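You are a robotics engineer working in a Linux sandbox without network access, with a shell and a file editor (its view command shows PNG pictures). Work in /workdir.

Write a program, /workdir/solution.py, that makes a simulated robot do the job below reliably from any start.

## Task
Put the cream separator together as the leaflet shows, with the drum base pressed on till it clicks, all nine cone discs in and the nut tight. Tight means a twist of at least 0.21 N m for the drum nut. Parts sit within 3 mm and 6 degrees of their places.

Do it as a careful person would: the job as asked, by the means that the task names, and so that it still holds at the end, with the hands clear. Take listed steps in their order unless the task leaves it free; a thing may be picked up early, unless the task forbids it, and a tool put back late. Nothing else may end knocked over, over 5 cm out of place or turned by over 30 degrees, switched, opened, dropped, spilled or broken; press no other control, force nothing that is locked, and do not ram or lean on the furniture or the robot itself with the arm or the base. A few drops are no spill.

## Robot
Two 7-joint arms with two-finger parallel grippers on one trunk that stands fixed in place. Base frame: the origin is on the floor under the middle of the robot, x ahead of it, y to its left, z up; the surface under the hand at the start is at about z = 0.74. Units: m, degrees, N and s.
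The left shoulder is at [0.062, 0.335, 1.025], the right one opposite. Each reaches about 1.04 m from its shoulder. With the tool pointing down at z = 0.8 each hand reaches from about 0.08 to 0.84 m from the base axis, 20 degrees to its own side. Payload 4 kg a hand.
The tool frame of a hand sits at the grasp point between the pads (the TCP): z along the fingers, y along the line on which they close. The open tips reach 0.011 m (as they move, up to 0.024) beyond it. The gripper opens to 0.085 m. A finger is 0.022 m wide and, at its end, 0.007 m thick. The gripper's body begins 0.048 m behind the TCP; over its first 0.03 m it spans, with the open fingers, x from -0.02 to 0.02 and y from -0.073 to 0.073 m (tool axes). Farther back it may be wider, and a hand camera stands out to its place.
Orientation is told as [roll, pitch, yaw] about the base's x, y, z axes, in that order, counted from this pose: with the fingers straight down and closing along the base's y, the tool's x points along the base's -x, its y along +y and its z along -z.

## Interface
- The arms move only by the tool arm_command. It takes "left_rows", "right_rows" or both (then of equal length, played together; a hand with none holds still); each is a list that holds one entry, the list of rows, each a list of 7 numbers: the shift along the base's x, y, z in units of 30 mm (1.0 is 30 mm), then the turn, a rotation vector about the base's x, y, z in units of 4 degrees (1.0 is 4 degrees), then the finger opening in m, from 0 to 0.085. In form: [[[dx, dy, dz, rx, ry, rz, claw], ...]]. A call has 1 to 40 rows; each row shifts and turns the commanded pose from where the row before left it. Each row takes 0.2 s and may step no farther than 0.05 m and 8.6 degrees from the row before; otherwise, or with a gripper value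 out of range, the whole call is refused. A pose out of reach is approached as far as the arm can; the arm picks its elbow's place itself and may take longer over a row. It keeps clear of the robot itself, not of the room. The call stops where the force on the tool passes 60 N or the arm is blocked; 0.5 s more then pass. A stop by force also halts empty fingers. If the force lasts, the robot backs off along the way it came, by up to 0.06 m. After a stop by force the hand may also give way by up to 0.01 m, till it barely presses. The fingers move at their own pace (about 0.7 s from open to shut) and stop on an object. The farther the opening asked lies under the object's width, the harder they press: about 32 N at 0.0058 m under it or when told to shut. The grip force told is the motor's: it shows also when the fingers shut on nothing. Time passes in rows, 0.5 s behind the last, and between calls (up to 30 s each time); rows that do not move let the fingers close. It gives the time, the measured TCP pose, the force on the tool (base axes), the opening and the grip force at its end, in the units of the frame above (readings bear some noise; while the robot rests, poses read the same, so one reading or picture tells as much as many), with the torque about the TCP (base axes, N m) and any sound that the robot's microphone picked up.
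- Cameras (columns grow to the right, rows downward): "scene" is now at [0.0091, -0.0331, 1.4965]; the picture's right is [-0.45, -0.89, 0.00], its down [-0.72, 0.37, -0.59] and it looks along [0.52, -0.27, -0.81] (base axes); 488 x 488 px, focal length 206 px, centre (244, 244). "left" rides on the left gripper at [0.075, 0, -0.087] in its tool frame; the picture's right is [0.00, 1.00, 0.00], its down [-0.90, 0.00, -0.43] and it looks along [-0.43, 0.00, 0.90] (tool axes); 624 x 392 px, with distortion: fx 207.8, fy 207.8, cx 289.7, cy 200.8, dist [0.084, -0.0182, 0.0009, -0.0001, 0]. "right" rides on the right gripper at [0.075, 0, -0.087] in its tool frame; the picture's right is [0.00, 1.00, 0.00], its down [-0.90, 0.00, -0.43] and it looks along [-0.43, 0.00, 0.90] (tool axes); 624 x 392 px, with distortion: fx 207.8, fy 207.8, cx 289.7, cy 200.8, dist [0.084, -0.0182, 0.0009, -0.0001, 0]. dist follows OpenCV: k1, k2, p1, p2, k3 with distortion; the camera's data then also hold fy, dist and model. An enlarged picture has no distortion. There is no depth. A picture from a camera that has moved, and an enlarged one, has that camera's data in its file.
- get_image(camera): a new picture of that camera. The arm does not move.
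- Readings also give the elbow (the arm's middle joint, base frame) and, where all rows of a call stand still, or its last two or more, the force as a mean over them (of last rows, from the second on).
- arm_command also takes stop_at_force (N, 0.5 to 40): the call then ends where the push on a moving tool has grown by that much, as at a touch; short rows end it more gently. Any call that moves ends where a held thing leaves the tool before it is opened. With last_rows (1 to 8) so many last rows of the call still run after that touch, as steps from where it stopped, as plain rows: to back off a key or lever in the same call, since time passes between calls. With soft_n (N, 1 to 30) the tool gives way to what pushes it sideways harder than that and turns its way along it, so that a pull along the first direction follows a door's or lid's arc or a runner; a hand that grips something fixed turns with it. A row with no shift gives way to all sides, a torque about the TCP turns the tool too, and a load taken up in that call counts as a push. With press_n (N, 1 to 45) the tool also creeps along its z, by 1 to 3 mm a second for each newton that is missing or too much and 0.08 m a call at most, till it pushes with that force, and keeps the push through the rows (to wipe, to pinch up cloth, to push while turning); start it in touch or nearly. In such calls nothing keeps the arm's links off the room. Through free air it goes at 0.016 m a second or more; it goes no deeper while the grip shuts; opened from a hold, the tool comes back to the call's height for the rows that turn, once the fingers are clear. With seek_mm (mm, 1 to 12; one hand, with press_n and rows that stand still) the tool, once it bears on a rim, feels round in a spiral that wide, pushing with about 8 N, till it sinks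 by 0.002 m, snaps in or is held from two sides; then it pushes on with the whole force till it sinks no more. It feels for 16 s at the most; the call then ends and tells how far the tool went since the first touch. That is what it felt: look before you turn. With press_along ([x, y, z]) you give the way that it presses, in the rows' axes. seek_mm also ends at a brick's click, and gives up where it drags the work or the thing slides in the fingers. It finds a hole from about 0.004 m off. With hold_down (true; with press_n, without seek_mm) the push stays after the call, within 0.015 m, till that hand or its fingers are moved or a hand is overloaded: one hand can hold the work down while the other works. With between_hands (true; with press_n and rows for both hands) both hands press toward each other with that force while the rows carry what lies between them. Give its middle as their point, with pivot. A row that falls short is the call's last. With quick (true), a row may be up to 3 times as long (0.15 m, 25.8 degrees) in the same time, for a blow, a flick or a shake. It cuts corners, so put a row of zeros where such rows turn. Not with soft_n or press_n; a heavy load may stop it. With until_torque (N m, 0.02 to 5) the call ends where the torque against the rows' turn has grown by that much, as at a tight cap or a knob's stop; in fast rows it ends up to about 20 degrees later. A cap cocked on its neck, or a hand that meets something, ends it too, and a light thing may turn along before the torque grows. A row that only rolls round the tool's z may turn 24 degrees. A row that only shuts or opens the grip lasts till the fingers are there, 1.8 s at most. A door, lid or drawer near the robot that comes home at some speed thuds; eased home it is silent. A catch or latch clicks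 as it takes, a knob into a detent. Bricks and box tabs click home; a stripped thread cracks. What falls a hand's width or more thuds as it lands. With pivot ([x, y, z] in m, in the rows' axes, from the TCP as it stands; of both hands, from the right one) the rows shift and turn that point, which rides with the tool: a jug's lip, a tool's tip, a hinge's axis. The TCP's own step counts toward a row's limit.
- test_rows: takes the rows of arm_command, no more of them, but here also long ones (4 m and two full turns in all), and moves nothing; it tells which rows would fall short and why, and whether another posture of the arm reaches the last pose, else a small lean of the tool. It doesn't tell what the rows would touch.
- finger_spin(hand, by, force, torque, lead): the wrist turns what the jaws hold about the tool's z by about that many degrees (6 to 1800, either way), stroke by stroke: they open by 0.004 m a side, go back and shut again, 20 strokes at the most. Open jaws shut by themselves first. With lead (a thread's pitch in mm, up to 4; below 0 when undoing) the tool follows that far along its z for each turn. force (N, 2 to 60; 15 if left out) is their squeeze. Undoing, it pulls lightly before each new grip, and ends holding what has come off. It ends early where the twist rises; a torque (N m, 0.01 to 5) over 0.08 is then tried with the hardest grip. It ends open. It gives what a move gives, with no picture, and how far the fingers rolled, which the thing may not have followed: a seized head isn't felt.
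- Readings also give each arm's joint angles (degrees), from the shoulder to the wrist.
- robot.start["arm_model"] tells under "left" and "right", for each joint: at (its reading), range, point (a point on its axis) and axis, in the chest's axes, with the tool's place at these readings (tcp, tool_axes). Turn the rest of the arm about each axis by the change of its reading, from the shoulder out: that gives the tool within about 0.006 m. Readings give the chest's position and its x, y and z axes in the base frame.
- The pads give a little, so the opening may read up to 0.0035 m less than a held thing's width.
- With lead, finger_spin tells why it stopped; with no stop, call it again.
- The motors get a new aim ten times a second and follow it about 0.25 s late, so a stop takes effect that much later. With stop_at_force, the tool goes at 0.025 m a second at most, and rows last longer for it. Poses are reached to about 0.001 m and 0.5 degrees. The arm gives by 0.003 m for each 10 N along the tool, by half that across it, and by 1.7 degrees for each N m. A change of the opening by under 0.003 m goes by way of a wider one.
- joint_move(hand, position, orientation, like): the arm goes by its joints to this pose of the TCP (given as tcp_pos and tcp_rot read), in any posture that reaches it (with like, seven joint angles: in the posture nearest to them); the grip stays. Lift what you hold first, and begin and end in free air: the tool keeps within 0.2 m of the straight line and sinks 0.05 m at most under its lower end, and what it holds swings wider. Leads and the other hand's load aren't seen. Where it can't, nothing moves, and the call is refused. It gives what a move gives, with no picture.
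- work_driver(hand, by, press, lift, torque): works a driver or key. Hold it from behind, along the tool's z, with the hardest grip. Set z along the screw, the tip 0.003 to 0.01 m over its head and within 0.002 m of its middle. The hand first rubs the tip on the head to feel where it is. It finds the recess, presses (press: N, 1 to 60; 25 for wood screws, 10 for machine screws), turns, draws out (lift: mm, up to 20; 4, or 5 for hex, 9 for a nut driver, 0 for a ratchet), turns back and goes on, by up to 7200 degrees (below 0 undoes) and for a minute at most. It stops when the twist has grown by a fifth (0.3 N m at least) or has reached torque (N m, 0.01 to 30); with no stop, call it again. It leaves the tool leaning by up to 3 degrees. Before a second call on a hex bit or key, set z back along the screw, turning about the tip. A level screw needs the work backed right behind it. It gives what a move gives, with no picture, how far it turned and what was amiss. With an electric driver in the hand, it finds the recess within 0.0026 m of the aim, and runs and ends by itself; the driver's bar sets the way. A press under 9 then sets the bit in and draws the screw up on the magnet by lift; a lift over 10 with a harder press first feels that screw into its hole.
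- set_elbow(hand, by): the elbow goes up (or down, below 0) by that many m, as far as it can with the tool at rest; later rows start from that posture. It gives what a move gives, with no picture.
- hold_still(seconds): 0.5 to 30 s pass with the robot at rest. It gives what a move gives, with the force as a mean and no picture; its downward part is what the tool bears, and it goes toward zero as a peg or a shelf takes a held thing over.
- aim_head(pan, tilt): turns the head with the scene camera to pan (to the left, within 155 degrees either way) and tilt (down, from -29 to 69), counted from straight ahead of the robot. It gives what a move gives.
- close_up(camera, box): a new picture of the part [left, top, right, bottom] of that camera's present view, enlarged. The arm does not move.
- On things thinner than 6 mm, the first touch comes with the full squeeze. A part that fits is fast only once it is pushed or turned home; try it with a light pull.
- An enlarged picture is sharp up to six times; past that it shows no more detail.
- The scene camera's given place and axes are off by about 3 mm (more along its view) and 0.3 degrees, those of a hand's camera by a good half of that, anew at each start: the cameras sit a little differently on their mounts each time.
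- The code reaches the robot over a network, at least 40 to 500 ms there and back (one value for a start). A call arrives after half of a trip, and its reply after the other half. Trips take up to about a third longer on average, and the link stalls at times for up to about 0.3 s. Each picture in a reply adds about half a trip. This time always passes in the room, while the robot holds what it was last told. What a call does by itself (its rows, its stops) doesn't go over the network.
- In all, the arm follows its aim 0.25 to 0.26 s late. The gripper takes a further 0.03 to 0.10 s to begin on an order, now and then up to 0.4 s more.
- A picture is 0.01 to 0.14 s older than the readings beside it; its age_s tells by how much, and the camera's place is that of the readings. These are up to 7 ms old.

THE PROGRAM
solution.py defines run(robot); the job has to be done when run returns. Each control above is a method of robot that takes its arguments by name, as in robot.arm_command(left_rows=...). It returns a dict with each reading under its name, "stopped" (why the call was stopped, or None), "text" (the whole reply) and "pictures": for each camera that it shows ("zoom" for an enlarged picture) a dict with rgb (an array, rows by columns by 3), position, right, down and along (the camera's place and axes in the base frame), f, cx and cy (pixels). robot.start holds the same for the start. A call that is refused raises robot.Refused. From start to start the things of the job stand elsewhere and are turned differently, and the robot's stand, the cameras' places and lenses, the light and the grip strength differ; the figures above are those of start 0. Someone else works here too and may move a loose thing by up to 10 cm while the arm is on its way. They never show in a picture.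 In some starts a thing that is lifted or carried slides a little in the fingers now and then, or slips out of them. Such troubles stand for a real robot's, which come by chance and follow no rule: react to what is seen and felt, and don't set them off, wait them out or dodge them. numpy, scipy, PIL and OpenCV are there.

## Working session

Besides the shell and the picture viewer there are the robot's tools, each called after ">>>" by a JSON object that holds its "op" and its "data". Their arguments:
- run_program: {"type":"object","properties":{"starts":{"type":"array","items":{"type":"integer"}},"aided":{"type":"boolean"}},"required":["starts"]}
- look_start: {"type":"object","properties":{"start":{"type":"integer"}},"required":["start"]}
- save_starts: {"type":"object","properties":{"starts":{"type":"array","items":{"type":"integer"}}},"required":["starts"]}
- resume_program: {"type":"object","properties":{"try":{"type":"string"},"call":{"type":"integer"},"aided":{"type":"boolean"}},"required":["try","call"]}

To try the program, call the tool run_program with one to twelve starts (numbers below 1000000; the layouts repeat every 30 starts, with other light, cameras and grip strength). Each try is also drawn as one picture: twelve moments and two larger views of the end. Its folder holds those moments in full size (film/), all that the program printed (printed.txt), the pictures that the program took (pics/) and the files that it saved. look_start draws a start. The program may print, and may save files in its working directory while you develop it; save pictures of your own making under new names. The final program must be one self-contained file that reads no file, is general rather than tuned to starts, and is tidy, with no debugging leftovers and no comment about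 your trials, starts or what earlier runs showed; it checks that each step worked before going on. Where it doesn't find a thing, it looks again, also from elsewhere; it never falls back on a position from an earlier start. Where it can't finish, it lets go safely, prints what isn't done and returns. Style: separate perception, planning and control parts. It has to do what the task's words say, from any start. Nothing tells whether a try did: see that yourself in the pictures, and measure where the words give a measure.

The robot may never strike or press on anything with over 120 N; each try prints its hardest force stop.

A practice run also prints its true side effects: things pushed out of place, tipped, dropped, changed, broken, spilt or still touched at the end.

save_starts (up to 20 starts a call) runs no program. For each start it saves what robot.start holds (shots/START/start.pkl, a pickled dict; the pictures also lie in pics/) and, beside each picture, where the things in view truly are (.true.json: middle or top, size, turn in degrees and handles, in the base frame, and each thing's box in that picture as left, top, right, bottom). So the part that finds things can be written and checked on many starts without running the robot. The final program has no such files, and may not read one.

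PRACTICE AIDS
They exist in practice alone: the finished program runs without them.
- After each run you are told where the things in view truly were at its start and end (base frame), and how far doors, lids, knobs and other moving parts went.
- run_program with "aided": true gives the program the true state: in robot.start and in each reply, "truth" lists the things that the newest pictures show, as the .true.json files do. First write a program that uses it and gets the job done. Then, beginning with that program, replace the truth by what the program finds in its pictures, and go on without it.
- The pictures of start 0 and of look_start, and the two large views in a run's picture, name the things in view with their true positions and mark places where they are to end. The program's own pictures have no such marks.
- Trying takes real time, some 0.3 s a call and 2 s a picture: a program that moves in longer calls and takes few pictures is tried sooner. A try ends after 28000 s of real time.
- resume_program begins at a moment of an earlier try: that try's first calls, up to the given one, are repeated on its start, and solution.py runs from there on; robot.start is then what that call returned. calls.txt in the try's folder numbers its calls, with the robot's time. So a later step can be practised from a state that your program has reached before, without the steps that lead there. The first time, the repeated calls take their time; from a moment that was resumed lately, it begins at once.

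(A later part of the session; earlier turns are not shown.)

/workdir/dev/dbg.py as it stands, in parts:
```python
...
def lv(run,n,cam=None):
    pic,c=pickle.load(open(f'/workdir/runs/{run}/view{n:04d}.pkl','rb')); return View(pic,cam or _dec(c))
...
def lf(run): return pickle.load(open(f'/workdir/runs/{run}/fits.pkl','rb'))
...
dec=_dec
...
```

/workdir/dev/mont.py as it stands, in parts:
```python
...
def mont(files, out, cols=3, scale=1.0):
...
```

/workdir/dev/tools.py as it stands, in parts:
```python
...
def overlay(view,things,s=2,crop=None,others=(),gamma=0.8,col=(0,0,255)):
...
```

```bash
cd /workdir/dev; cat src/32_search.py; cat dbg.py
```

```text
def edge_directions(rgb, grain):
    """For each pixel, the cosine and sine of twice the bearing across its edge, weighted by the edge's clearness."""
    across, along = (cv2.Sobel(rgb, -1, *order, scale=1 / 8) for order in ((1, 0), (0, 1)))
    xx, yy, xy = (np.einsum('ijk,ijk->ij', a, b) for a, b in ((across, across), (along, along), (across, along)))
    return np.stack([xx - yy, 2 * xy]) / (xx + yy + (1.5 * grain) ** 2)


class Sheet:
    """A level rectangle of cells, onto which pictures are laid as if seen from straight above."""

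    def __init__(self, corners, cell):
        (left, near), (right, far) = np.min(corners, 0)[:2], np.max(corners, 0)[:2]
        self.cell = cell
        self.places = np.stack(np.meshgrid(np.arange(left, right, cell), np.arange(near, far, cell)), -1)

    @classmethod
    def under(cls, view, height):
        """The sheet that the view covers."""
        corners = view.onto_level(np.array(list(product(*zip((0, 0), view.size)))), height)
        return cls(corners, max(1.0, np.sqrt(np.ptp(corners[:, :2], axis=0).prod() / view.size.prod())))

    def picture(self, view, height):
        """What the view shows of the level at this height, and where it shows it."""
        pixels = view.project(np.insert(self.places, 2, height, axis=-1))
        return view.sample(pixels), view.shows(pixels)

    def roundness(self, view, radius, height):
        """For each place, how much of a level circle round it runs along edges of the picture."""
        rgb, shown = self.picture(view, height)
        span = int(radius / self.cell) + 3
        y, x = np.mgrid[-span:span + 1, -span:span + 1]
        band = np.exp(-0.5 * (np.hypot(x, y) - radius / self.cell) ** 2)
        return sum(cv2.filter2D(field * shown, -1, band * wave(2 * np.arctan2(y, x)) / band.sum(),
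                                borderType=cv2.BORDER_CONSTANT)
                   for field, wave in zip(edge_directions(rgb, view.grain), (np.cos, np.sin)))


def with_heading(views, thing):
    """The thing, if it is a spout, turned about its axis so that its snout lies where its colour shows."""
    if thing.shape not in SPOUTS:
        return thing
    poses = [thing.pose.spun(yaw) for yaw in range(0, 360, 3)]
    shares = sum(colour_share(view, np.array([pose @ SNOUT for pose in poses]), thing.shape.colour) for view in views)
    return Thing(thing.shape, poses[np.argmax(ndimage.gaussian_filter1d(shares, 1.5, mode='wrap'))])


def faces_so(views, thing, if_hidden):
    """Whether the views show the thing's snout, if it has one, where its pose puts it."""
    if thing.shape not in SPOUTS:
        return True
    snout = thing.pose @ SNOUT
    shares = [colour_share(view, snout[None, seen], thing.shape.colour)[0]
              for view in views if (seen := view.sees(snout, [])).sum() > 5]
    return max(shares) > 0.3 if shares else if_hidden


def find_label(view, stack):
    """The pose of the stack's base with the heading at which the view plainly shows its label, or None."""
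    fits = [fit([view], Thing(LABEL, pose), Slack(0.3, 0.3, 0.05, 8), [Thing(HOUSING, pose), *stack[1:]], pose.p, 30)
            for pose in stack[0].pose.spun(ALL_ROUND)]
    best = max(fits, key=lambda found: found.match * (found.seen > 0.24))
    return yawed(best.pose.heading, stack[0].pose.p) if best.match > 0.68 and best.seen > 0.24 else None


def round_guesses(view, shape, sheet, level, count):
    """Upright poses on this level at which the picture shows the shape's main circles and its colour."""
    score = np.mean([sheet.roundness(view, radius, level + height) for radius, height in shape.circles[:3]], 0)
    peaks = (score == ndimage.maximum_filter(score, 9)) & (score > 0.17)
    if not peaks.any():
        return []
    places = np.insert(sheet.places[peaks][np.argsort(-score[peaks])], 2, level, axis=1)
    coloured = colour_share(view, places[:, None] + shape.face_points, shape.colour) > 0.45
    return [Pose(place) for place in places[coloured][:count]]


def plug_guesses(view, sheet, level):
    """Poses of the plug, lying either way round or standing, for each green patch of its size."""
    rgb, shown = sheet.picture(view, level + 4)
    patches, count = ndimage.label(ndimage.binary_opening(has_colour(rgb, 'green') * shown))
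    areas = np.bincount(patches.ravel()) * sheet.cell ** 2
    guesses = []
    for index in np.flatnonzero((areas > 200) & (areas < 3000)):
        places = sheet.places[patches == index]
        direction = np.linalg.svd(places - places.mean(0), full_matrices=False)[2][0]
        extent = (places - places.mean(0)) @ direction
        middle = np.r_[places.mean(0) + direction * (extent.min() + extent.max()) / 2, level + 4]
        for way in (0, 180):
            lying = turned(pitch=92, yaw=bearing(direction) + way)
            guesses.append(Pose(middle - 40 * lying[:, 2], lying))
        standing = view.onto_level(view.project(middle), level + 65) - 65 * UP
        guesses += [Pose(standing, turned(yaw=yaw)) for yaw in (0, 45, 90, 135)]
    return guesses


def rating(views, shape, found, others):
    """How well a fit bears out that it is this shape, from 0 to 1."""
    toppling = shape is PLUG and 5 < found.pose.tilt < 60
    colour = own_colour(views, Thing(shape, found.pose), others)
    return found.match * min(1.0, found.seen / 0.6) * min(1.0, colour / 0.8) * (0.7 if toppling else 1.0)


def bear_out(view, shape, guesses, slack, others):
    """Those of the guesses that a fit bears out, as sightings (rating, thing)."""
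    sightings = []
    for guess in guesses:
        rough = fit([view], Thing(shape, guess), slack, others, tries=60)
        if rough.match > 0.3:
            fine = fit([view], with_heading([view], Thing(shape, rough.pose)), Slack(1.5, 4, 3), others, tries=20)
            sightings.append((rating([view], shape, fine, others), Thing(shape, fine.pose)))
    return [entry for entry in sightings if entry[0] > 0.55]


def search(view, shape, level, count, others):
    """Sightings of everything at about this level that looks like the shape as it is laid out."""
    sheet = Sheet.under(view, level)
    guesses = plug_guesses(view, sheet, level) if shape is PLUG else round_guesses(view, shape, sheet, level, count)
    return bear_out(view, shape, guesses, Slack(4, 6, 5, 10), others)


ATTITUDES = np.array([turned(pitch=tilt, yaw=yaw) for tilt in range(0, 181, 15)
                      for yaw in np.linspace(0, 360, int(24 * np.sin(np.radians(tilt))) + 1, endpoint=False)])


def strange_edges(view, known, blur):
    """The directions of those edges of the view that the known things do not account for."""
    fields, taken = np.dstack(edge_directions(view.rgb, view.grain)), np.zeros(view.rgb.shape[:2], np.uint8)
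    for thing in known:
        if thing.shape.circles:
            points, directions = thing.shape.contour(thing.pose.inverse @ view.camera.p)
            strokes = np.stack([view.project(thing.pose @ (points + side * directions)) for side in (-2.5, 2.5)], 1)
            strokes = strokes[view.sees(thing.pose @ points, known)].astype(np.int32)
            cv2.polylines(taken, list(strokes), False, 1, int(blur) + 3)
    fields = cv2.GaussianBlur(fields * (1 - taken[..., None]), (0, 0), blur)
    fields[[0, -1]] = fields[:, [0, -1]] = 0
    return fields


def edge_scores(view, shape, poses, places, known):
    """How well the view's edges bear out the shape in each of the poses, shifted to each of the places."""
    centre = places.mean(0)
    fields = strange_edges(view, known, 1.3 * view.focal / np.linalg.norm(centre - view.camera.p))
    scores = np.zeros((len(poses.p), len(places)), np.float32)
    for pose, row in zip(poses, scores):
        there = pose.shifted(centre)
        points, directions = shape.contour(there.inverse @ view.camera.p)
        visible = np.flatnonzero(view.unhidden(there @ points, [Thing(shape, there)]))
        chosen = visible[::len(visible) // 50 + 1]
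        along = view.project(there @ (points + directions)[chosen]) - view.project(there @ points[chosen])
        doubled = 2 * np.arctan2(along[:, 0], -along[:, 1])
        wanted = np.c_[np.cos(doubled), np.sin(doubled)].astype(np.float32)
        if len(chosen) > 12 and np.linalg.norm(wanted.mean(0)) < 0.6:  # seen edge on, it would match any straight line
            row[:] = np.concatenate([
                np.einsum('ijk,jk->i', sample(fields, view.project_sums(batch, pose @ points[chosen])), wanted)
                for batch in np.array_split(places, len(places) // 4000 + 1)]) / len(chosen) * len(visible) ** 0.25
    return scores


def cuts_into(thing, others, depth):
    """Whether the thing would reach so deep into one of the other parts, or be that very one."""
    return any(min(clearance(thing.skin(), [other], 0), clearance(other.skin(), [thing], 0)) < -depth
               or other.shape is thing.shape and np.linalg.norm(other.middle - thing.middle) < 2.8
               for other in others if other.shape is not LEAFLET)


def tumbled_guesses(views, shape, places, others):
    """Likely poses of the shape in any attitude, with its lowest point at the height of one of the places."""
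    places = places[np.any([view.shows(view.project(places)) for view in views], 0)]
    if not len(places):
        return []
    if shape is PLUG:
        levels = np.arange(places[:, 2].min(), places[:, 2].max() + 1, 15)
        return [guess for view, level in product(views, levels)
                for guess in plug_guesses(view, Sheet.under(view, level), level)
                if not cuts_into(Thing(shape, guess), others, 5)]
    body = replace(shape, blocks=()).skin()  # a snout may point any way
    poses = Pose(-(ATTITUDES @ body.mean(0)) * (1, 1, 0) - (ATTITUDES[:, 2] @ body.T).min(1)[:, None] * UP, ATTITUDES)
    scores = sum(edge_scores(view, shape, poses, places, others) for view in views)
    tops = np.argsort(-scores, axis=1)[:, :60]
    turns, spots = np.repeat(np.arange(len(tops)), tops.shape[1]), tops.ravel()
    worth, poses = scores[turns, spots], poses[turns].shifted(places[spots])
    faces, skins = (poses.p[:, None] + points @ poses.R.transpose(0, 2, 1)
                    for points in (shape.face_points, body[::len(body) // 60 + 1]))
    worth *= np.max([colour_share(view, faces, shape.colour) for view in views], 0) > 0.25
    for other in others:
        near = np.flatnonzero(np.linalg.norm(poses.p - other.middle, axis=1) < other.radius + 2 * shape.ball[1])
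        worth[near[other.distance(skins[near]).min(1) < -4]] = 0
    guesses = []
    while len(guesses) < 16 and worth.max() > 0:
        guesses.append(poses[worth.argmax()])
        apart = np.linalg.norm(poses.p - guesses[-1].p, axis=1)
        worth[apart < 15] *= 0.93
        worth[(apart < 8) & (angle_between(poses.axis, guesses[-1].axis) < 20)] = 0
    return guesses


def search_tumbled(view, shape, places, others):
    """Sightings of the shape, however it lies at one of the places."""
    guesses = tumbled_guesses([view], shape, places, others)
    return [entry for entry in bear_out(view, shape, guesses, Slack(3, 8, 8, 8), others) if entry[0] > 0.68]


def make_out(views, shape, places, others, guesses=()):
    """A part that may have fallen, as several views together show it; None if they do not bear it out."""
    best, part = 0.62, None
    for guess in [*guesses, *tumbled_guesses(views, shape, places, others)]:
        rough = fit(views, Thing(shape, guess), Slack(4, 6, 6, 8), others, tries=60)
        if rough.match > 0.3:
            fine = fit(views, with_heading(views, Thing(shape, rough.pose)), Slack(1.5, 2, 3), others, tries=30)
            worth = rating(views, shape, fine, others) + 0.03 * (fine.pose.tilt < 10)
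            if worth > best and not cuts_into(Thing(shape, fine.pose), others, 3):
                best, part = worth, Thing(shape, fine.pose)
    if part and shape in REVERSIBLE and part.pose.tilt > 90:
        part.pose = part.pose @ Pose(REVERSIBLE[shape] * UP, turned(roll=180))
    return part


def still_there(view, thing, others):
    """False if the view shows the thing's place well, and does not show it there."""
    found = fit([view], thing, Slack(2.5, 4, 3), others, tries=20)
    return found.seen < 0.5 or found.match > 0.55


def overlapping(one, other):
    """Whether two sightings claim the same piece of the table."""
    if PLUG in (one.shape, other.shape):
        return np.linalg.norm((one.middle - other.middle)[:2]) < 10
    widths = [max(r for r, _ in thing.shape.outline) for thing in (one, other)]
    return np.linalg.norm((one.pose.p - other.pose.p)[:2]) < 0.7 * sum(widths)


def pick_out(sightings, wanted, known=()):
    """Sightings of the wanted shapes that overlap neither each other nor known things.

    Where two claim one place, the one that explains more edges wins.
    """
    def evidence(sighting):
        return (sighting[0] - 0.58) * sum(radius for radius, _ in sighting[1].shape.circles) ** 0.75

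    wanted, chosen = list(wanted), []
    for _, thing in sorted(sightings, key=evidence, reverse=True):
        if thing.shape in wanted and not any(overlapping(thing, other) for other in [*chosen, *known]):
            chosen.append(thing)
            wanted.remove(thing.shape)
    return chosen


def find_mats(views):
    sheet = Sheet([(150, -1000), (1000, 550)], 2.0)
    teal = 0.0
    for view in views:
        rgb, shown = sheet.picture(view, TABLE_HEIGHT + MAT_THICKNESS)
        teal = teal + has_colour(rgb, 'teal') * shown
    patches, count = ndimage.label(ndimage.binary_opening(teal, np.ones((13, 13))))
    mats = []
    for index in range(1, count + 1):
        places = sheet.places[patches == index]
        if len(places) * sheet.cell ** 2 > 20000:
            middle, (length, width), yaw = cv2.minAreaRect(places.astype(np.float32))
            block = ((-length / 2 - 1, -width / 2 - 1, 0), (length / 2 + 1, width / 2 + 1, MAT_THICKNESS))
            mats.append(Thing(Shape('mat', blocks=(block,)), yawed(yaw, (*middle, TABLE_HEIGHT))))
    return mats


def find_leaflet(view):
    """The leaflet, as the leaning board that is brighter than what lies round it, or None."""
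    def border(inset):
        corners = [(0, 210 - inset, inset), (0, 210 - inset, 300 - inset), (0, inset - 210, 300 - inset),
                   (0, inset - 210, inset)]
        return np.concatenate([np.linspace(corners[i - 1], corners[i], 9)[1:-1] for i in range(4)])

    places = np.insert(Sheet([(500, -600), (1050, 300)], 7.0).places.reshape(-1, 2), 2, TABLE_HEIGHT, axis=1)
    best, pose = 0.0, None
    for yaw in range(-30, 31, 3):
        leaning = Pose(R=turned(pitch=LEAFLET_LEAN, yaw=yaw))
        inside, outside = (view.sample(view.project(places[:, None] + leaning @ border(inset))).mean(-1)
                           for inset in (7, -7))
        contrast = np.tanh(np.log((inside + 1) / (outside + 1)) / 0.1).mean(1)
        if contrast.max() > best:
            best, pose = contrast.max(), leaning.shifted(places[contrast.argmax()])
    return Thing(LEAFLET, pose) if best > 0.5 else None


def calibrate(views, thing, camera):
    """Corrects the camera's mount and the thing's place till all views agree about the thing.

    The thing is round and stands upright at a known height. Returns whether they came to agree.
    """
    doubt = np.array([2, 2, 4, 0.2, 0.2, 0.2, 100, 100, 0.1, 0.05, 0.05, 0.05])
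    error = camera.mount_error
    for slack in (Slack(4, 5, 1.5), Slack(1, 1, 0.7), Slack(0.5, 0.5, 0.4)):
        fits = [fit([view], thing, slack, tries=100) for view in views]
        if not all(found.good for found in fits):
            return False
        normal = np.diag(doubt ** -2.0)
        goal = normal @ np.r_[-error, np.zeros(6)]
        for view, found in zip(views, fits):
            axes, lever = view.camera.R, found.pivot - view.camera.p
            effect = np.hstack([np.zeros((6, 6)), np.eye(6)])
            effect[:3, :3], effect[3:, 3:6] = -axes, -axes
            effect[:3, 3:6] = -np.radians(np.cross(axes.T, lever).T)
            normal += effect.T @ found.weight @ effect
            goal += effect.T @ found.weight @ np.r_[found.pivot - thing.middle, thing.pose.step_to(found.pose)[3:]]
        change, step = np.linalg.solve(normal, goal).reshape(2, 6)
        error = error + change
        thing.pose = thing.pose.shifted(step[:3] * (1, 1, 0))
        for view in views:
            view.correct(error)
    if max(np.linalg.norm(found.pivot - thing.middle) for found in fits) > 1.5:
        return False
    camera.mount_error = error
    return True
from tools import *
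exec(open('/workdir/dev/hooks.py').read().split('def _where')[0].replace("_LOG = open('log.txt', 'w'); ",""))
def lv(run,n,cam=None):
    pic,c=pickle.load(open(f'/workdir/runs/{run}/view{n:04d}.pkl','rb')); return View(pic,cam or _dec(c))
def lc(run,n): return _dec(pickle.load(open(f'/workdir/runs/{run}/view{n:04d}.pkl','rb'))[1])
def lf(run): return pickle.load(open(f'/workdir/runs/{run}/fits.pkl','rb'))
def show(run,sel,out,crop=420,cols=4):
    ims=[]
    for f in lf(run):
        if f['views'][0] in sel and len(f['views'])==1:
            v=lv(run,f['views'][0]); v.camera=_dec(f['cams'][0]); v.hiders=_dec(f['hiders'][0]); g=_dec(f['guess']); g.pose=_dec(f['pose'])
            im=overlay(v,[g],crop=crop,others=_dec(f['others'])); cv2.putText(im,f"{f['views'][0]} {g.shape.name}",(4,16),0,.5,(0,255,255),1); ims.append(im)
    while len(ims)%cols: ims.append(ims[0]*0)
    cv2.imwrite(out,np.vstack([np.hstack(ims[i:i+cols]) for i in range(0,len(ims),cols)]))
dec=_dec
def ls(run,k=-1):
    f=sorted(glob.glob(f'/workdir/runs/{run}/state*.pkl'))[k] if isinstance(k,int) else f'/workdir/runs/{run}/state{k}.pkl'
    n,tag,st=pickle.load(open(f,'rb')); st=dec(st)
    for a in st['arms'].values(): a['reach'].__dict__.setdefault('shunned',[])
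    return st
```

```bash
cd /workdir/dev; cat tools.py | head -60; grep -n "PLUG" src/20_kit.py src/30_perception.py; sed -n '/^PLUG/,/^[A-Z_]* =/p' src/20_kit.py; cat src/30_perception.py
```

```text
import sys,pickle,time,os,glob,json
sys.path.insert(0,'/workdir/dev')
os.system('python3 /workdir/dev/build.py')
from sep import *
from mont import mont
np.set_printoptions(precision=2,suppress=True,linewidth=170)
def overlay(view,things,s=2,crop=None,others=(),gamma=0.8,col=(0,0,255)):
    im=cv2.resize(view.rgb[...,::-1],None,fx=s,fy=s,interpolation=cv2.INTER_CUBIC); im=(255*(np.clip(im,0,255)/255.)**gamma).astype(np.uint8); A=[]
    for t in things:
        if not (t.shape.circles or t.shape.edges): continue
        P,_=t.shape.contour(t.pose.inverse@view.camera.p); P=t.pose@P
        for u in view.project(P[view.sees(P,[t,*others])]):
            cv2.circle(im,(int(u[0]*s*8-4),int(u[1]*s*8-4)),int(3+2.5*s),col,-1,cv2.LINE_AA,3); A.append(u*s)
    if crop and A:
        A=np.array(A); c=(A.min(0)+A.max(0))/2; h=max(np.ptp(A,axis=0))*0.58
        M=np.array([[crop/2/h,0,crop/2-c[0]*crop/2/h],[0,crop/2/h,crop/2-c[1]*crop/2/h]]); im=cv2.warpAffine(im,M,(crop,crop),flags=cv2.INTER_AREA)
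    return im
def ps(p): return f'({p.p[0]:.1f},{p.p[1]:.1f},{p.p[2]:.1f}) tilt {p.tilt:.1f} hd {p.heading:.1f}'
def refine(groups,make,x,free,rngs=(5,4,3,2.5,2,1.5,1.2,1,1),others=None,prior=0.3):
    """groups: list of (views,pose); make(x)->Shape"""
    x=np.array(x,float); poses=[g[1] for g in groups]; n=len(free); x0=x.copy()
    for rng in rngs:
        s0=make(x); ss=[]
        for i in free:
            y=x.copy(); y[i]+=1e-4; s=make(y); s.__dict__['ball']=s0.ball; ss.append(s)
        J=[];r=[];W=[]
        for gi,(V,_) in enumerate(groups):
            pose=poses[gi]
            for v in V:
                eye=pose.inverse@v.camera.p; P,D=s0.contour(eye); Pw=pose@P; vis=v.sees(Pw,[Thing(s0,pose)]); px=v.project(Pw[vis]); t=unit(v.project(Pw[vis]+0.01*D[vis]@pose.R.T)-px); nr=t[:,::-1]*(1,-1)
                j=np.zeros((vis.sum(),n+6*len(groups)))
                for k,s in enumerate(ss):
                    Q=s.contour(eye)[0]
                    if len(Q)==len(P): j[:,k]=((v.project(pose@Q[vis])-px)*nr).sum(1)/1e-4
                for k in range(6): j[:,n+6*gi+k]=((v.project(pose.stepped(np.eye(6)[k]*1e-3)@P[vis])-px)*nr).sum(1)/1e-3
                o,e=edges_across(v,px,t,3*rng); w=e*np.exp(-.5*(o/rng)**2); b=w.argmax(1); i=np.arange(len(b))
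                J.append(j); r.append(o[i,b]); W.append(w[i,b])
        J,r,W=map(np.concatenate,(J,r,W)); pr=np.r_[np.full(n,prior),np.full(6*len(groups),0.05)]
        d=np.linalg.solve(J.T@(J*W[:,None])+np.diag(pr),J.T@(r*W)+pr*np.r_[(x0-x)[free],np.zeros(6*len(groups))])
        x[free]+=d[:n]; poses=[p.stepped(d[n+6*i:n+6*i+6]) for i,p in enumerate(poses)]
    return x,poses,np.mean(W>0.2)
def circ(shape,circles=None):
    from dataclasses import replace
    c=np.array(circles or shape.circles,float)
    return (lambda x: replace(shape,circles=tuple(map(tuple,x.reshape(-1,2))))),c.ravel(),[i for i in range(c.size) if i!=1]
def truth(st): return json.load(open(f'/workdir/shots/{st}/pics/000_scene.true.json'))['things']
def load7(st):
    L=pickle.load(open(f'/workdir/runs/007_start{st}/log.pkl','rb')); C={h:Camera(p) for h,p in L[5]['start']['pictures'].items()}
    return [View(z,C[z['hand']]) for z in L[:5]]
src/20_kit.py:93:PLUG = Shape(
src/20_kit.py:112:ORDER = (DRUM, RING, *[DISC] * 9, TOP_DISC, HOOD, NUT, MILK_SPOUT, CREAM_SPOUT, CHAMBER, FLOAT, BOWL, PLUG)
PLUG = Shape(
    'plug', 'green',
    outline=((0, 0), (3.4, 0), (5, 3.5), (5, 15), (8, 15), (8, 19), (5, 22), (5, 66), (0, 66)),
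    blocks=(HANDLE,), circles=((3.4, 0), (8, 15), (8, 19)),
    walls=(((3.4, 0), (5, 3.5)), ((5, 3.5), (5, 14.3)), ((8, 15), (8, 19)), ((5, 22), (5, 65))),
    edges=block_edges(*HANDLE, 3), rounding=3.0,
    faces=((1, 8), (1, 30), (1, 50), (3, 73)))
SOCKET = Shape(
# ======================================================================================================
# Perception
# ======================================================================================================

# Lowest and highest hue, and least saturation. Glare turns brass pale and greenish, or white.
COLOURS = {'red': (-20, 14, 0.25), 'orange': (8, 50, 0.25), 'brass': (25, 95, 0.1), 'yellow': (32, 70, 0.2),
           'green': (100, 165, 0.22), 'teal': (172, 203, 0.22), 'blue': (203, 245, 0.2)}


class Camera:
    """What is learnt about a camera: the colour that it gives to grey and the error of its mount."""

    def __init__(self, wide_picture):
        pixels = cv2.blur(np.asarray(wide_picture['rgb'], np.float32), (3, 3))[::3, ::3].reshape(-1, 3)
        pixels = pixels[(pixels.min(1) > 50) & (pixels.max(1) < 245)]
        tints = np.log(pixels / pixels[:, 1:2])
        grey = np.median(tints, 0)
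        for width in (0.1, 0.06, 0.04, 0.03, 0.03):
            off = np.linalg.norm(tints - grey, axis=1)
            grey = tints[off <= max(width, off.min())].mean(0)
        self.grey = np.exp(grey - grey.mean()).astype(np.float32)
        self.mount_error = np.zeros(6)


def told_pose(picture):
    axes = np.stack([picture['right'], picture['down'], picture['along']], 1)
    return Pose(1000 * np.asarray(picture['position']), Rotation.from_matrix(axes).as_matrix())


def sample(picture, pixels):
    return cv2.remap(picture, (pixels - 0.5).astype(np.float32), None, cv2.INTER_LINEAR,
                     borderMode=cv2.BORDER_REPLICATE)


class View:
    """An enlarged picture, the pose of its camera (x right, y down, z ahead) and what hides things in it."""

    def __init__(self, picture, camera):
        self.told = told_pose(picture)
        self.correct(camera.mount_error)
        self.focal, self.centre = picture['f'], np.array([picture['cx'], picture['cy']])
        rgb = np.asarray(picture['rgb'], np.float32) / camera.grey
        self.rgb = cv2.GaussianBlur(np.minimum(rgb, 255 / camera.grey.max()), (0, 0), 0.7)
        self.size = np.array(self.rgb.shape[1::-1])
        self.grain = 0.4 + np.median(np.linalg.norm(np.diff(self.rgb, axis=1), axis=-1))
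        self.hiders = []

    def correct(self, mount_error):
        self.camera = self.told @ Pose().stepped(mount_error)

    def project(self, points):
        local = self.camera.inverse @ points
        return self.centre + self.focal * local[..., :2] / np.maximum(local[..., 2:], 1.0)

    def project_sums(self, places, offsets):
        """The pixels of all the offsets from all the places."""
        x, y, z = (np.add.outer(one, other, dtype=np.float32)
                   for one, other in zip((self.camera.inverse @ places).T, (offsets @ self.camera.R).T))
        scale = np.float32(self.focal) / np.maximum(z, 1)
        return np.dstack([x * scale, y * scale]) + self.centre.astype(np.float32)

    def onto_level(self, pixels, height):
        """Where the rays through the pixels meet the level at this height."""
        rays = np.insert((pixels - self.centre) / self.focal, 2, 1.0, axis=-1) @ self.camera.R.T
        return self.camera.p + rays * (height - self.camera.p[2]) / np.minimum(rays[..., 2:], -0.2)

    def shows(self, pixels, border=3):
        return ((pixels > border) & (pixels < self.size - border)).all(-1)

    def sample(self, pixels):
        return sample(self.rgb, pixels)

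    def sees(self, points, things):
        """Which of the points lie in the picture with none of the things in front of them."""
        return self.unhidden(points, [*things, *self.hiders], self.shows(self.project(points)))

    def unhidden(self, points, things, among=True):
        seen = np.broadcast_to(among, len(points)).copy()
        rays = unit(self.camera.p - points)
        for thing in things:
            ahead = ((thing.middle - points) * rays).sum(1)
            miss = np.linalg.norm(points + rays * ahead[:, None] - thing.middle, axis=1)
            crossing = np.flatnonzero(seen & (miss < thing.radius) & (ahead > -thing.radius))
            strides = np.arange(0, 2 * thing.radius, max(1.2, thing.radius / 70))
            depths = np.maximum(ahead[crossing, None] - thing.radius, 1.2) + strides
            inside = thing.distance(points[crossing, None] + rays[crossing, None] * depths[..., None]) < -0.3
            seen[crossing] = ~inside.any(1)
        return seen


def has_colour(rgb, colour):
    """How far each pixel has the colour, from 0 to 1."""
    hue, saturation, value = np.moveaxis(cv2.cvtColor(rgb / np.float32(255), cv2.COLOR_RGB2HSV), -1, 0)
    if colour == 'plain':
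        return saturation < 0.25
    if colour == 'dark':
        return (saturation < 0.28) & (value < 0.42)
    low, high, least = COLOURS[colour]
    glare = (colour == 'brass') & (value > 0.8) & (saturation <= least)
    return ((hue - low) % 360 < high - low) * (saturation > least) * (value > 0.08) + 0.65 * glare


def colour_share(view, points, colour):
    """For each row of points, the share of those in the picture that have the colour."""
    pixels = view.project(points)
    shown = view.shows(pixels)
    return (has_colour(view.sample(pixels), colour) * shown).sum(-1) / np.maximum(shown.sum(-1), 3)


def own_colour(views, thing, others=()):
    """The share of the thing's visible faces that have its colour."""
    points = thing.pose @ thing.shape.face_points
    coloured = np.concatenate([has_colour(view.sample(view.project(points)[None]), thing.shape.colour)[0]
                               [view.sees(points, others)] for view in views])
    return coloured.sum() / max(len(coloured), 3)


@dataclass
class Slack:
    """How far off a guessed pose may be."""
    across: float
    height: float
    tilt: float
    heading: float = 4.0

    @property
    def spread(self):
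        return np.array([self.across, self.across, self.height, self.tilt, self.tilt, self.heading])


@dataclass
class Fit:
    pose: Pose
    match: float = 0.0  # share of the visible contour that lies on edges of the picture
    seen: float = 0.0  # share of the contour that is visible
    pivot: np.ndarray = None
    weight: np.ndarray = None  # information matrix of a step about the pivot

    @property
    def good(self):
        return self.match > 0.5 and self.seen > 0.15


def edges_across(view, pixels, tangents, reach, count=10):
    """Offsets and strengths (0 to 1) of the picture's edges that run along the tangents, within reach."""
    normals = tangents[:, ::-1] * (1, -1)
    offsets = np.arange(-reach - 2, reach + 2.1, 0.5)
    scan = pixels[:, None] + normals[:, None] * offsets[:, None]
    before, middle, after = (view.sample(scan + tangents[:, None] * shift) for shift in (-1.5, 0, 1.5))
    slope = np.linalg.norm(np.gradient(before + middle + after, 0.5, axis=1), axis=-1) / 3
    skew = np.linalg.norm(after - before, axis=-1) / 3
    left, here, right = slope[:, :-2], slope[:, 1:-1], slope[:, 2:]
    clear = np.maximum(slope - 1.5 * skew - 0.5 * view.grain, 0)
    dominant = slope / (ndimage.maximum_filter1d(slope, 13, axis=1) + 1e-6)
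    strength = (clear / (clear + view.grain) * dominant)[:, 1:-1] * ((here >= left) & (here > right))
    place = offsets[1:-1] + 0.25 * (left - right) / np.minimum(left - 2 * here + right, -1e-6)
    best = np.argsort(-strength, axis=1)[:, :count]
    return np.take_along_axis(place, best, 1), np.take_along_axis(strength, best, 1)


def match_edges(jacobian, offsets, strengths, spread, prior, starts, blurs):
    """Anneals each start toward the step that lays the contour on edges; returns the likeliest step."""
    evidence = 40.0 / len(jacobian)
    products = (jacobian[:, :, None] * jacobian[:, None]).reshape(len(jacobian), -1)
    steps = starts
    for blur in blurs:
        shifts = steps @ jacobian.T
        pull = strengths * np.exp(-0.5 * np.minimum(((offsets - shifts[..., None]) / blur) ** 2, 60))
        total = pull.sum(-1) + 0.15
        weight = (evidence / blur ** 2 * (1 - 0.15 / total) @ products).reshape(-1, 6, 6)
        goal = evidence / blur ** 2 * ((pull * offsets).sum(-1) / total) @ jacobian + prior / spread ** 2
        steps = np.linalg.solve(weight + np.diag(spread ** -2.0), goal[..., None])[..., 0]
    best = np.argmax(evidence * np.log(total).sum(1) - 0.5 * (((steps - prior) / spread) ** 2).sum(1))
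    return steps[best], weight[best], np.mean(total[best] > 0.3)


def fit(views, guess, slack, others=(), pivot=None, tries=60):
    """The pose near the guessed thing's at which its contour lies best on the edges of the pictures."""
    random = np.random.default_rng(0)
    pose, spread = guess.pose, slack.spread
    pivot = guess.middle if pivot is None else pivot
    moved = np.zeros(6)
    for share, count in ((1.0, tries), (0.25, tries // 4 + 1), (0.0, 1)):
        scans, seen = [], 0.0
        for view in views:
            points, directions = guess.shape.contour(pose.inverse @ view.camera.p)
            points, directions = pose @ points, directions @ pose.R.T
            visible = view.sees(points, [Thing(guess.shape, pose), *others])
            seen = max(seen, visible.mean())
            if visible.sum() < 12:
                continue
            points, pixels = points[visible], view.project(points[visible])
            tangents = unit(view.project(points + 0.01 * directions[visible]) - pixels)
            motions = [*np.broadcast_to(np.eye(3)[:, None], (3, *points.shape)),
                       *np.radians(np.cross(np.eye(3)[:, None], points - pivot - moved[:3]))]
            jacobian = np.stack([((view.project(points + 0.01 * motion) - pixels) / 0.01
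                                  * tangents[:, ::-1] * (1, -1)).sum(1) for motion in motions], 1)
            sway = share * np.sqrt(((jacobian * spread) ** 2).sum(1).mean())
            scans.append((jacobian, *edges_across(view, pixels, tangents, min(2.5 * sway + 3, 90)), sway))
        if not scans:
            return Fit(guess.pose)
        jacobian, offsets, strengths = (np.concatenate([scan[i] for scan in scans]) for i in range(3))
        starts = random.normal(size=(count, 6)) * spread * share
        starts[0] = 0
        blurs = np.geomspace(max(0.35 * scans[0][3], 1.0), 0.7, 14 if share else 6)
        step, weight, match = match_edges(jacobian, offsets, strengths, spread, -moved, starts, blurs)
        pose = pose.stepped(step, pivot + moved[:3])
        moved += step
    return Fit(pose, match, seen, pivot + moved[:3], weight)
```

```bash
cd /workdir/dev; cat > t36.py <<'E'
from dbg import *
run='029_start183'
F=[f for f in lf(run) if f['views'][0] in (163,180) and f['match']>0.5]
ims=[]
for f in F[1:2]+F[-1:]:
    g=dec(f['guess']); g.pose=dec(f['pose'])
    for n,c in zip(f['views'],f['cams']):
        v=lv(run,n); v.camera=dec(c); ims.append(overlay(v,[g],crop=400))
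mont(ims,'/workdir/v/a.png',3)
E
python3 t36.py; grep -n "HANDLE =" src/20_kit.py
```

```text
92:HANDLE = ((-5, -17, 65), (5, 17, 83))
```

View /workdir/v/a.png

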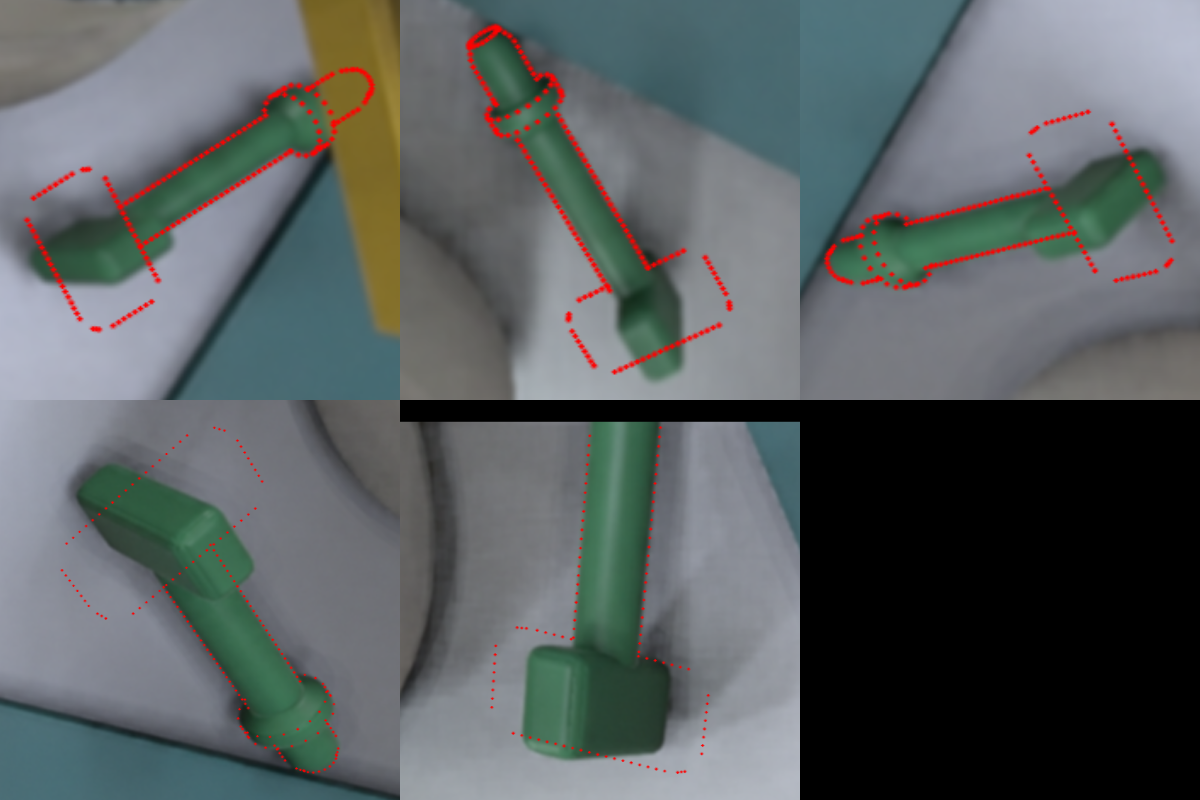

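```bash
cd /workdir/runs; python3 - <<'E'
import cv2,numpy as np
ims=[]
for s in (185,198,187,194):
    im=cv2.imread(f'029_start{s}/film.png'); ims.append(im[600:])
cv2.imwrite('/workdir/v/a.png',np.vstack(ims))
E
for s in 185 198; do echo == $s; awk '/DROP/{f=1} f' 029_start$s/log.txt | grep "fit.*plug" | awk '{ if ($0 ~ /m0\.[5-9]|m1\./) print }' | cut -c1-170 | head -8; done; for s in 187 194; do echo == $s; grep -B8 -m1 "no grip" 029_start$s/log.txt | cut -c1-190; done
```

```text
== 185
   fit make_out [144, 148] plug (595.0,-298.5,745.8 t79.8 h-162.9) step [ 1.  -0.8  0.9 -5.3 -2.  -1.9] m0.71 s0.83
   fit make_out [144, 148] plug (595.0,-298.5,745.7 t79.6 h-158.4) step [-0.   0.  -0.1 -0.8  0.   0.2] m0.72 s0.83
   fit make_out [153, 157, 159] plug (512.8,-311.4,749.7 t88.3 h3.8) step [ -0.9  -2.  -10.7   0.3  -3.7   4.3] m0.53 s0.86
   fit make_out [153, 157, 159] plug (512.8,-311.4,749.0 t87.6 h4.3) step [ 0.  -0.  -0.7  0.1 -0.7  0. ] m0.53 s0.86
   fit make_out [153, 157, 159] plug (578.0,-341.3,874.7 t8.9 h90.0) step [ 2.2  5.9 -0.3  8.8 -1.3 -0.1] m0.53 s0.40
   fit make_out [153, 157, 159] plug (577.8,-341.2,874.8 t8.9 h90.1) step [-0.2  0.   0.   0.  -0.   0.1] m0.60 s0.53
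   fit make_out [153, 157, 159] plug (579.0,-340.9,894.7 t6.4 h-14.2) step [-0.5  2.  -0.5  1.6  0.4  1.1] m0.51 s0.58
   fit make_out [153, 157, 159] plug (579.0,-345.3,900.8 t11.5 h90.0) step [ 1.2  5.3 10.8  8.7 -7.5 -0.6] m0.70 s0.53
== 198
   fit make_out [169, 171] plug (510.2,-362.2,745.1 t80.8 h59.6) step [ 0.3  0.4 -1.4  4.6  0.5 -1.2] m0.72 s0.81
   fit make_out [169, 171] plug (510.2,-362.2,745.1 t80.5 h63.1) step [ 0.   0.  -0.   0.7  0.3 -0. ] m0.72 s0.81
   fit make_out [181, 184, 186] plug (570.8,-306.4,738.7 t84.9 h-123.0) step [ 4.2 -1.2 -6.7 -5.9  4.2 -4. ] m0.50 s0.80
   fit make_out [181, 184, 186] plug (570.7,-306.4,737.8 t84.2 h-124.8) step [-0.2  0.  -0.8 -0.5  0.6  0.1] m0.50 s0.80
   fit make_out [181, 184, 186] plug (567.3,-323.8,735.3 t13.3 h85.5) step [ 0.2  1.8 -0.3  3.2  3.  -4.3] m0.59 s0.68
   fit make_out [181, 184, 186] plug (571.5,-326.0,754.9 t10.2 h102.8) step [-2.5  2.2 -0.1  8.6  5.5 13.2] m0.55 s0.60
   fit make_out [181, 184, 186] plug (571.6,-325.9,754.9 t10.2 h102.9) step [ 0.1  0.2 -0.1  0.1 -0.1  0.1] m0.53 s0.60
   fit make_out [181, 184, 186] plug (581.0,-321.6,768.3 t7.3 h111.9) step [ 0.1  5.7 -1.7  7.3 -0.3 21.8] m0.57 s0.62
== 187
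   fit make_out [177, 181] plug (555.7,-328.9,745.0 t2.0 h50.2) step [-1.2 -4.9  5.  -1.9 -0.7  5.2] m0.26 s0.68
   fit make_out [177, 181] plug (554.2,-325.8,739.2 t2.4 h93.8) step [-2.8 -1.8 -0.8  2.2 -0.8  3.8] m0.30 s0.69
   fit make_out [177, 181] plug (554.5,-325.6,740.0 t3.1 h94.6) step [ 0.3  0.1  0.8  0.4 -0.7  0.7] m0.32 s0.69
   fit make_out [177, 181] plug (553.4,-325.4,740.2 t2.7 h127.0) step [-3.6 -1.4  0.2  2.6 -0.5 -8. ] m0.33 s0.72
   fit make_out [177, 181] plug (555.6,-325.7,739.9 t4.2 h126.6) step [ 2.2 -0.3 -0.3  0.3 -2.4 -0.5] m0.35 s0.74
182 488s avel>travel>go_round>command  r [ 554.1 -391.2  879.5] [  0  15 -75] F [ 0.1 -0.7 -0.2] w85.4 q [-31  82   7  64 110]  
183 489s ee>travel>travel>raise_elbow set_elbow r [ 554.2 -391.3  879.7] [  0  15 -75] F [-0.2  0.  -1.1] w85.4 q [-18  83  -2  64 118] {'by': 0.016368537298307728} 
   fit measure [184] plug (540.8,-337.9,742.4 t1.9 h90.2) step [ 0.8 -0.  -5.6 -0.4 -1.5  0.4] m0.82 s0.52
!! Setback: no grip would take the plug.
== 194
   fit make_out [155, 158] plug (478.7,-398.1,739.8 t0.3 h55.1) step [ 0.1 -0.   0.2 -0.  -0.2  1.6] m0.60 s0.77
   fit make_out [155, 158] plug (478.7,-397.9,739.6 t0.0 h74.3) step [ -1.7   4.4  -0.4   0.    0.  -15.7] m0.91 s0.78
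   fit make_out [155, 158] plug (478.7,-397.9,739.6 t0.0 h74.3) step [-0.  0. -0.  0. -0. -0.] m0.92 s0.78
   fit make_out [155, 158] plug (478.7,-398.2,739.8 t0.4 h134.4) step [-1.7  4.1 -0.2 -0.4  0.  -0.6] m0.54 s0.78
   fit make_out [155, 158] plug (478.7,-398.2,739.9 t0.5 h133.8) step [ 0.1 -0.1  0.1 -0.1 -0.1 -0.6] m0.54 s0.78
159 434s avel>travel>go_round>command  r [ 477.8 -454.   872.1] [  0  15 -90] F [-0.1  0.   0.5] w84.9 q [-44  97  15  56  97]  
160 436s ee>travel>travel>raise_elbow set_elbow r [ 477.7 -453.3  872.4] [  0  15 -90] F [ 0.8 -0.7  0.6] w84.9 q [-16  98  -6  55 117] {'by': 0.033781086042210515} 
   fit measure [161] plug (478.6,-398.2,736.7 t0.3 h74.8) step [-0.1 -0.3 -3.3 -0.1  0.2  0.4] m0.83 s0.44
!! Setback: no grip would take the plug.
```

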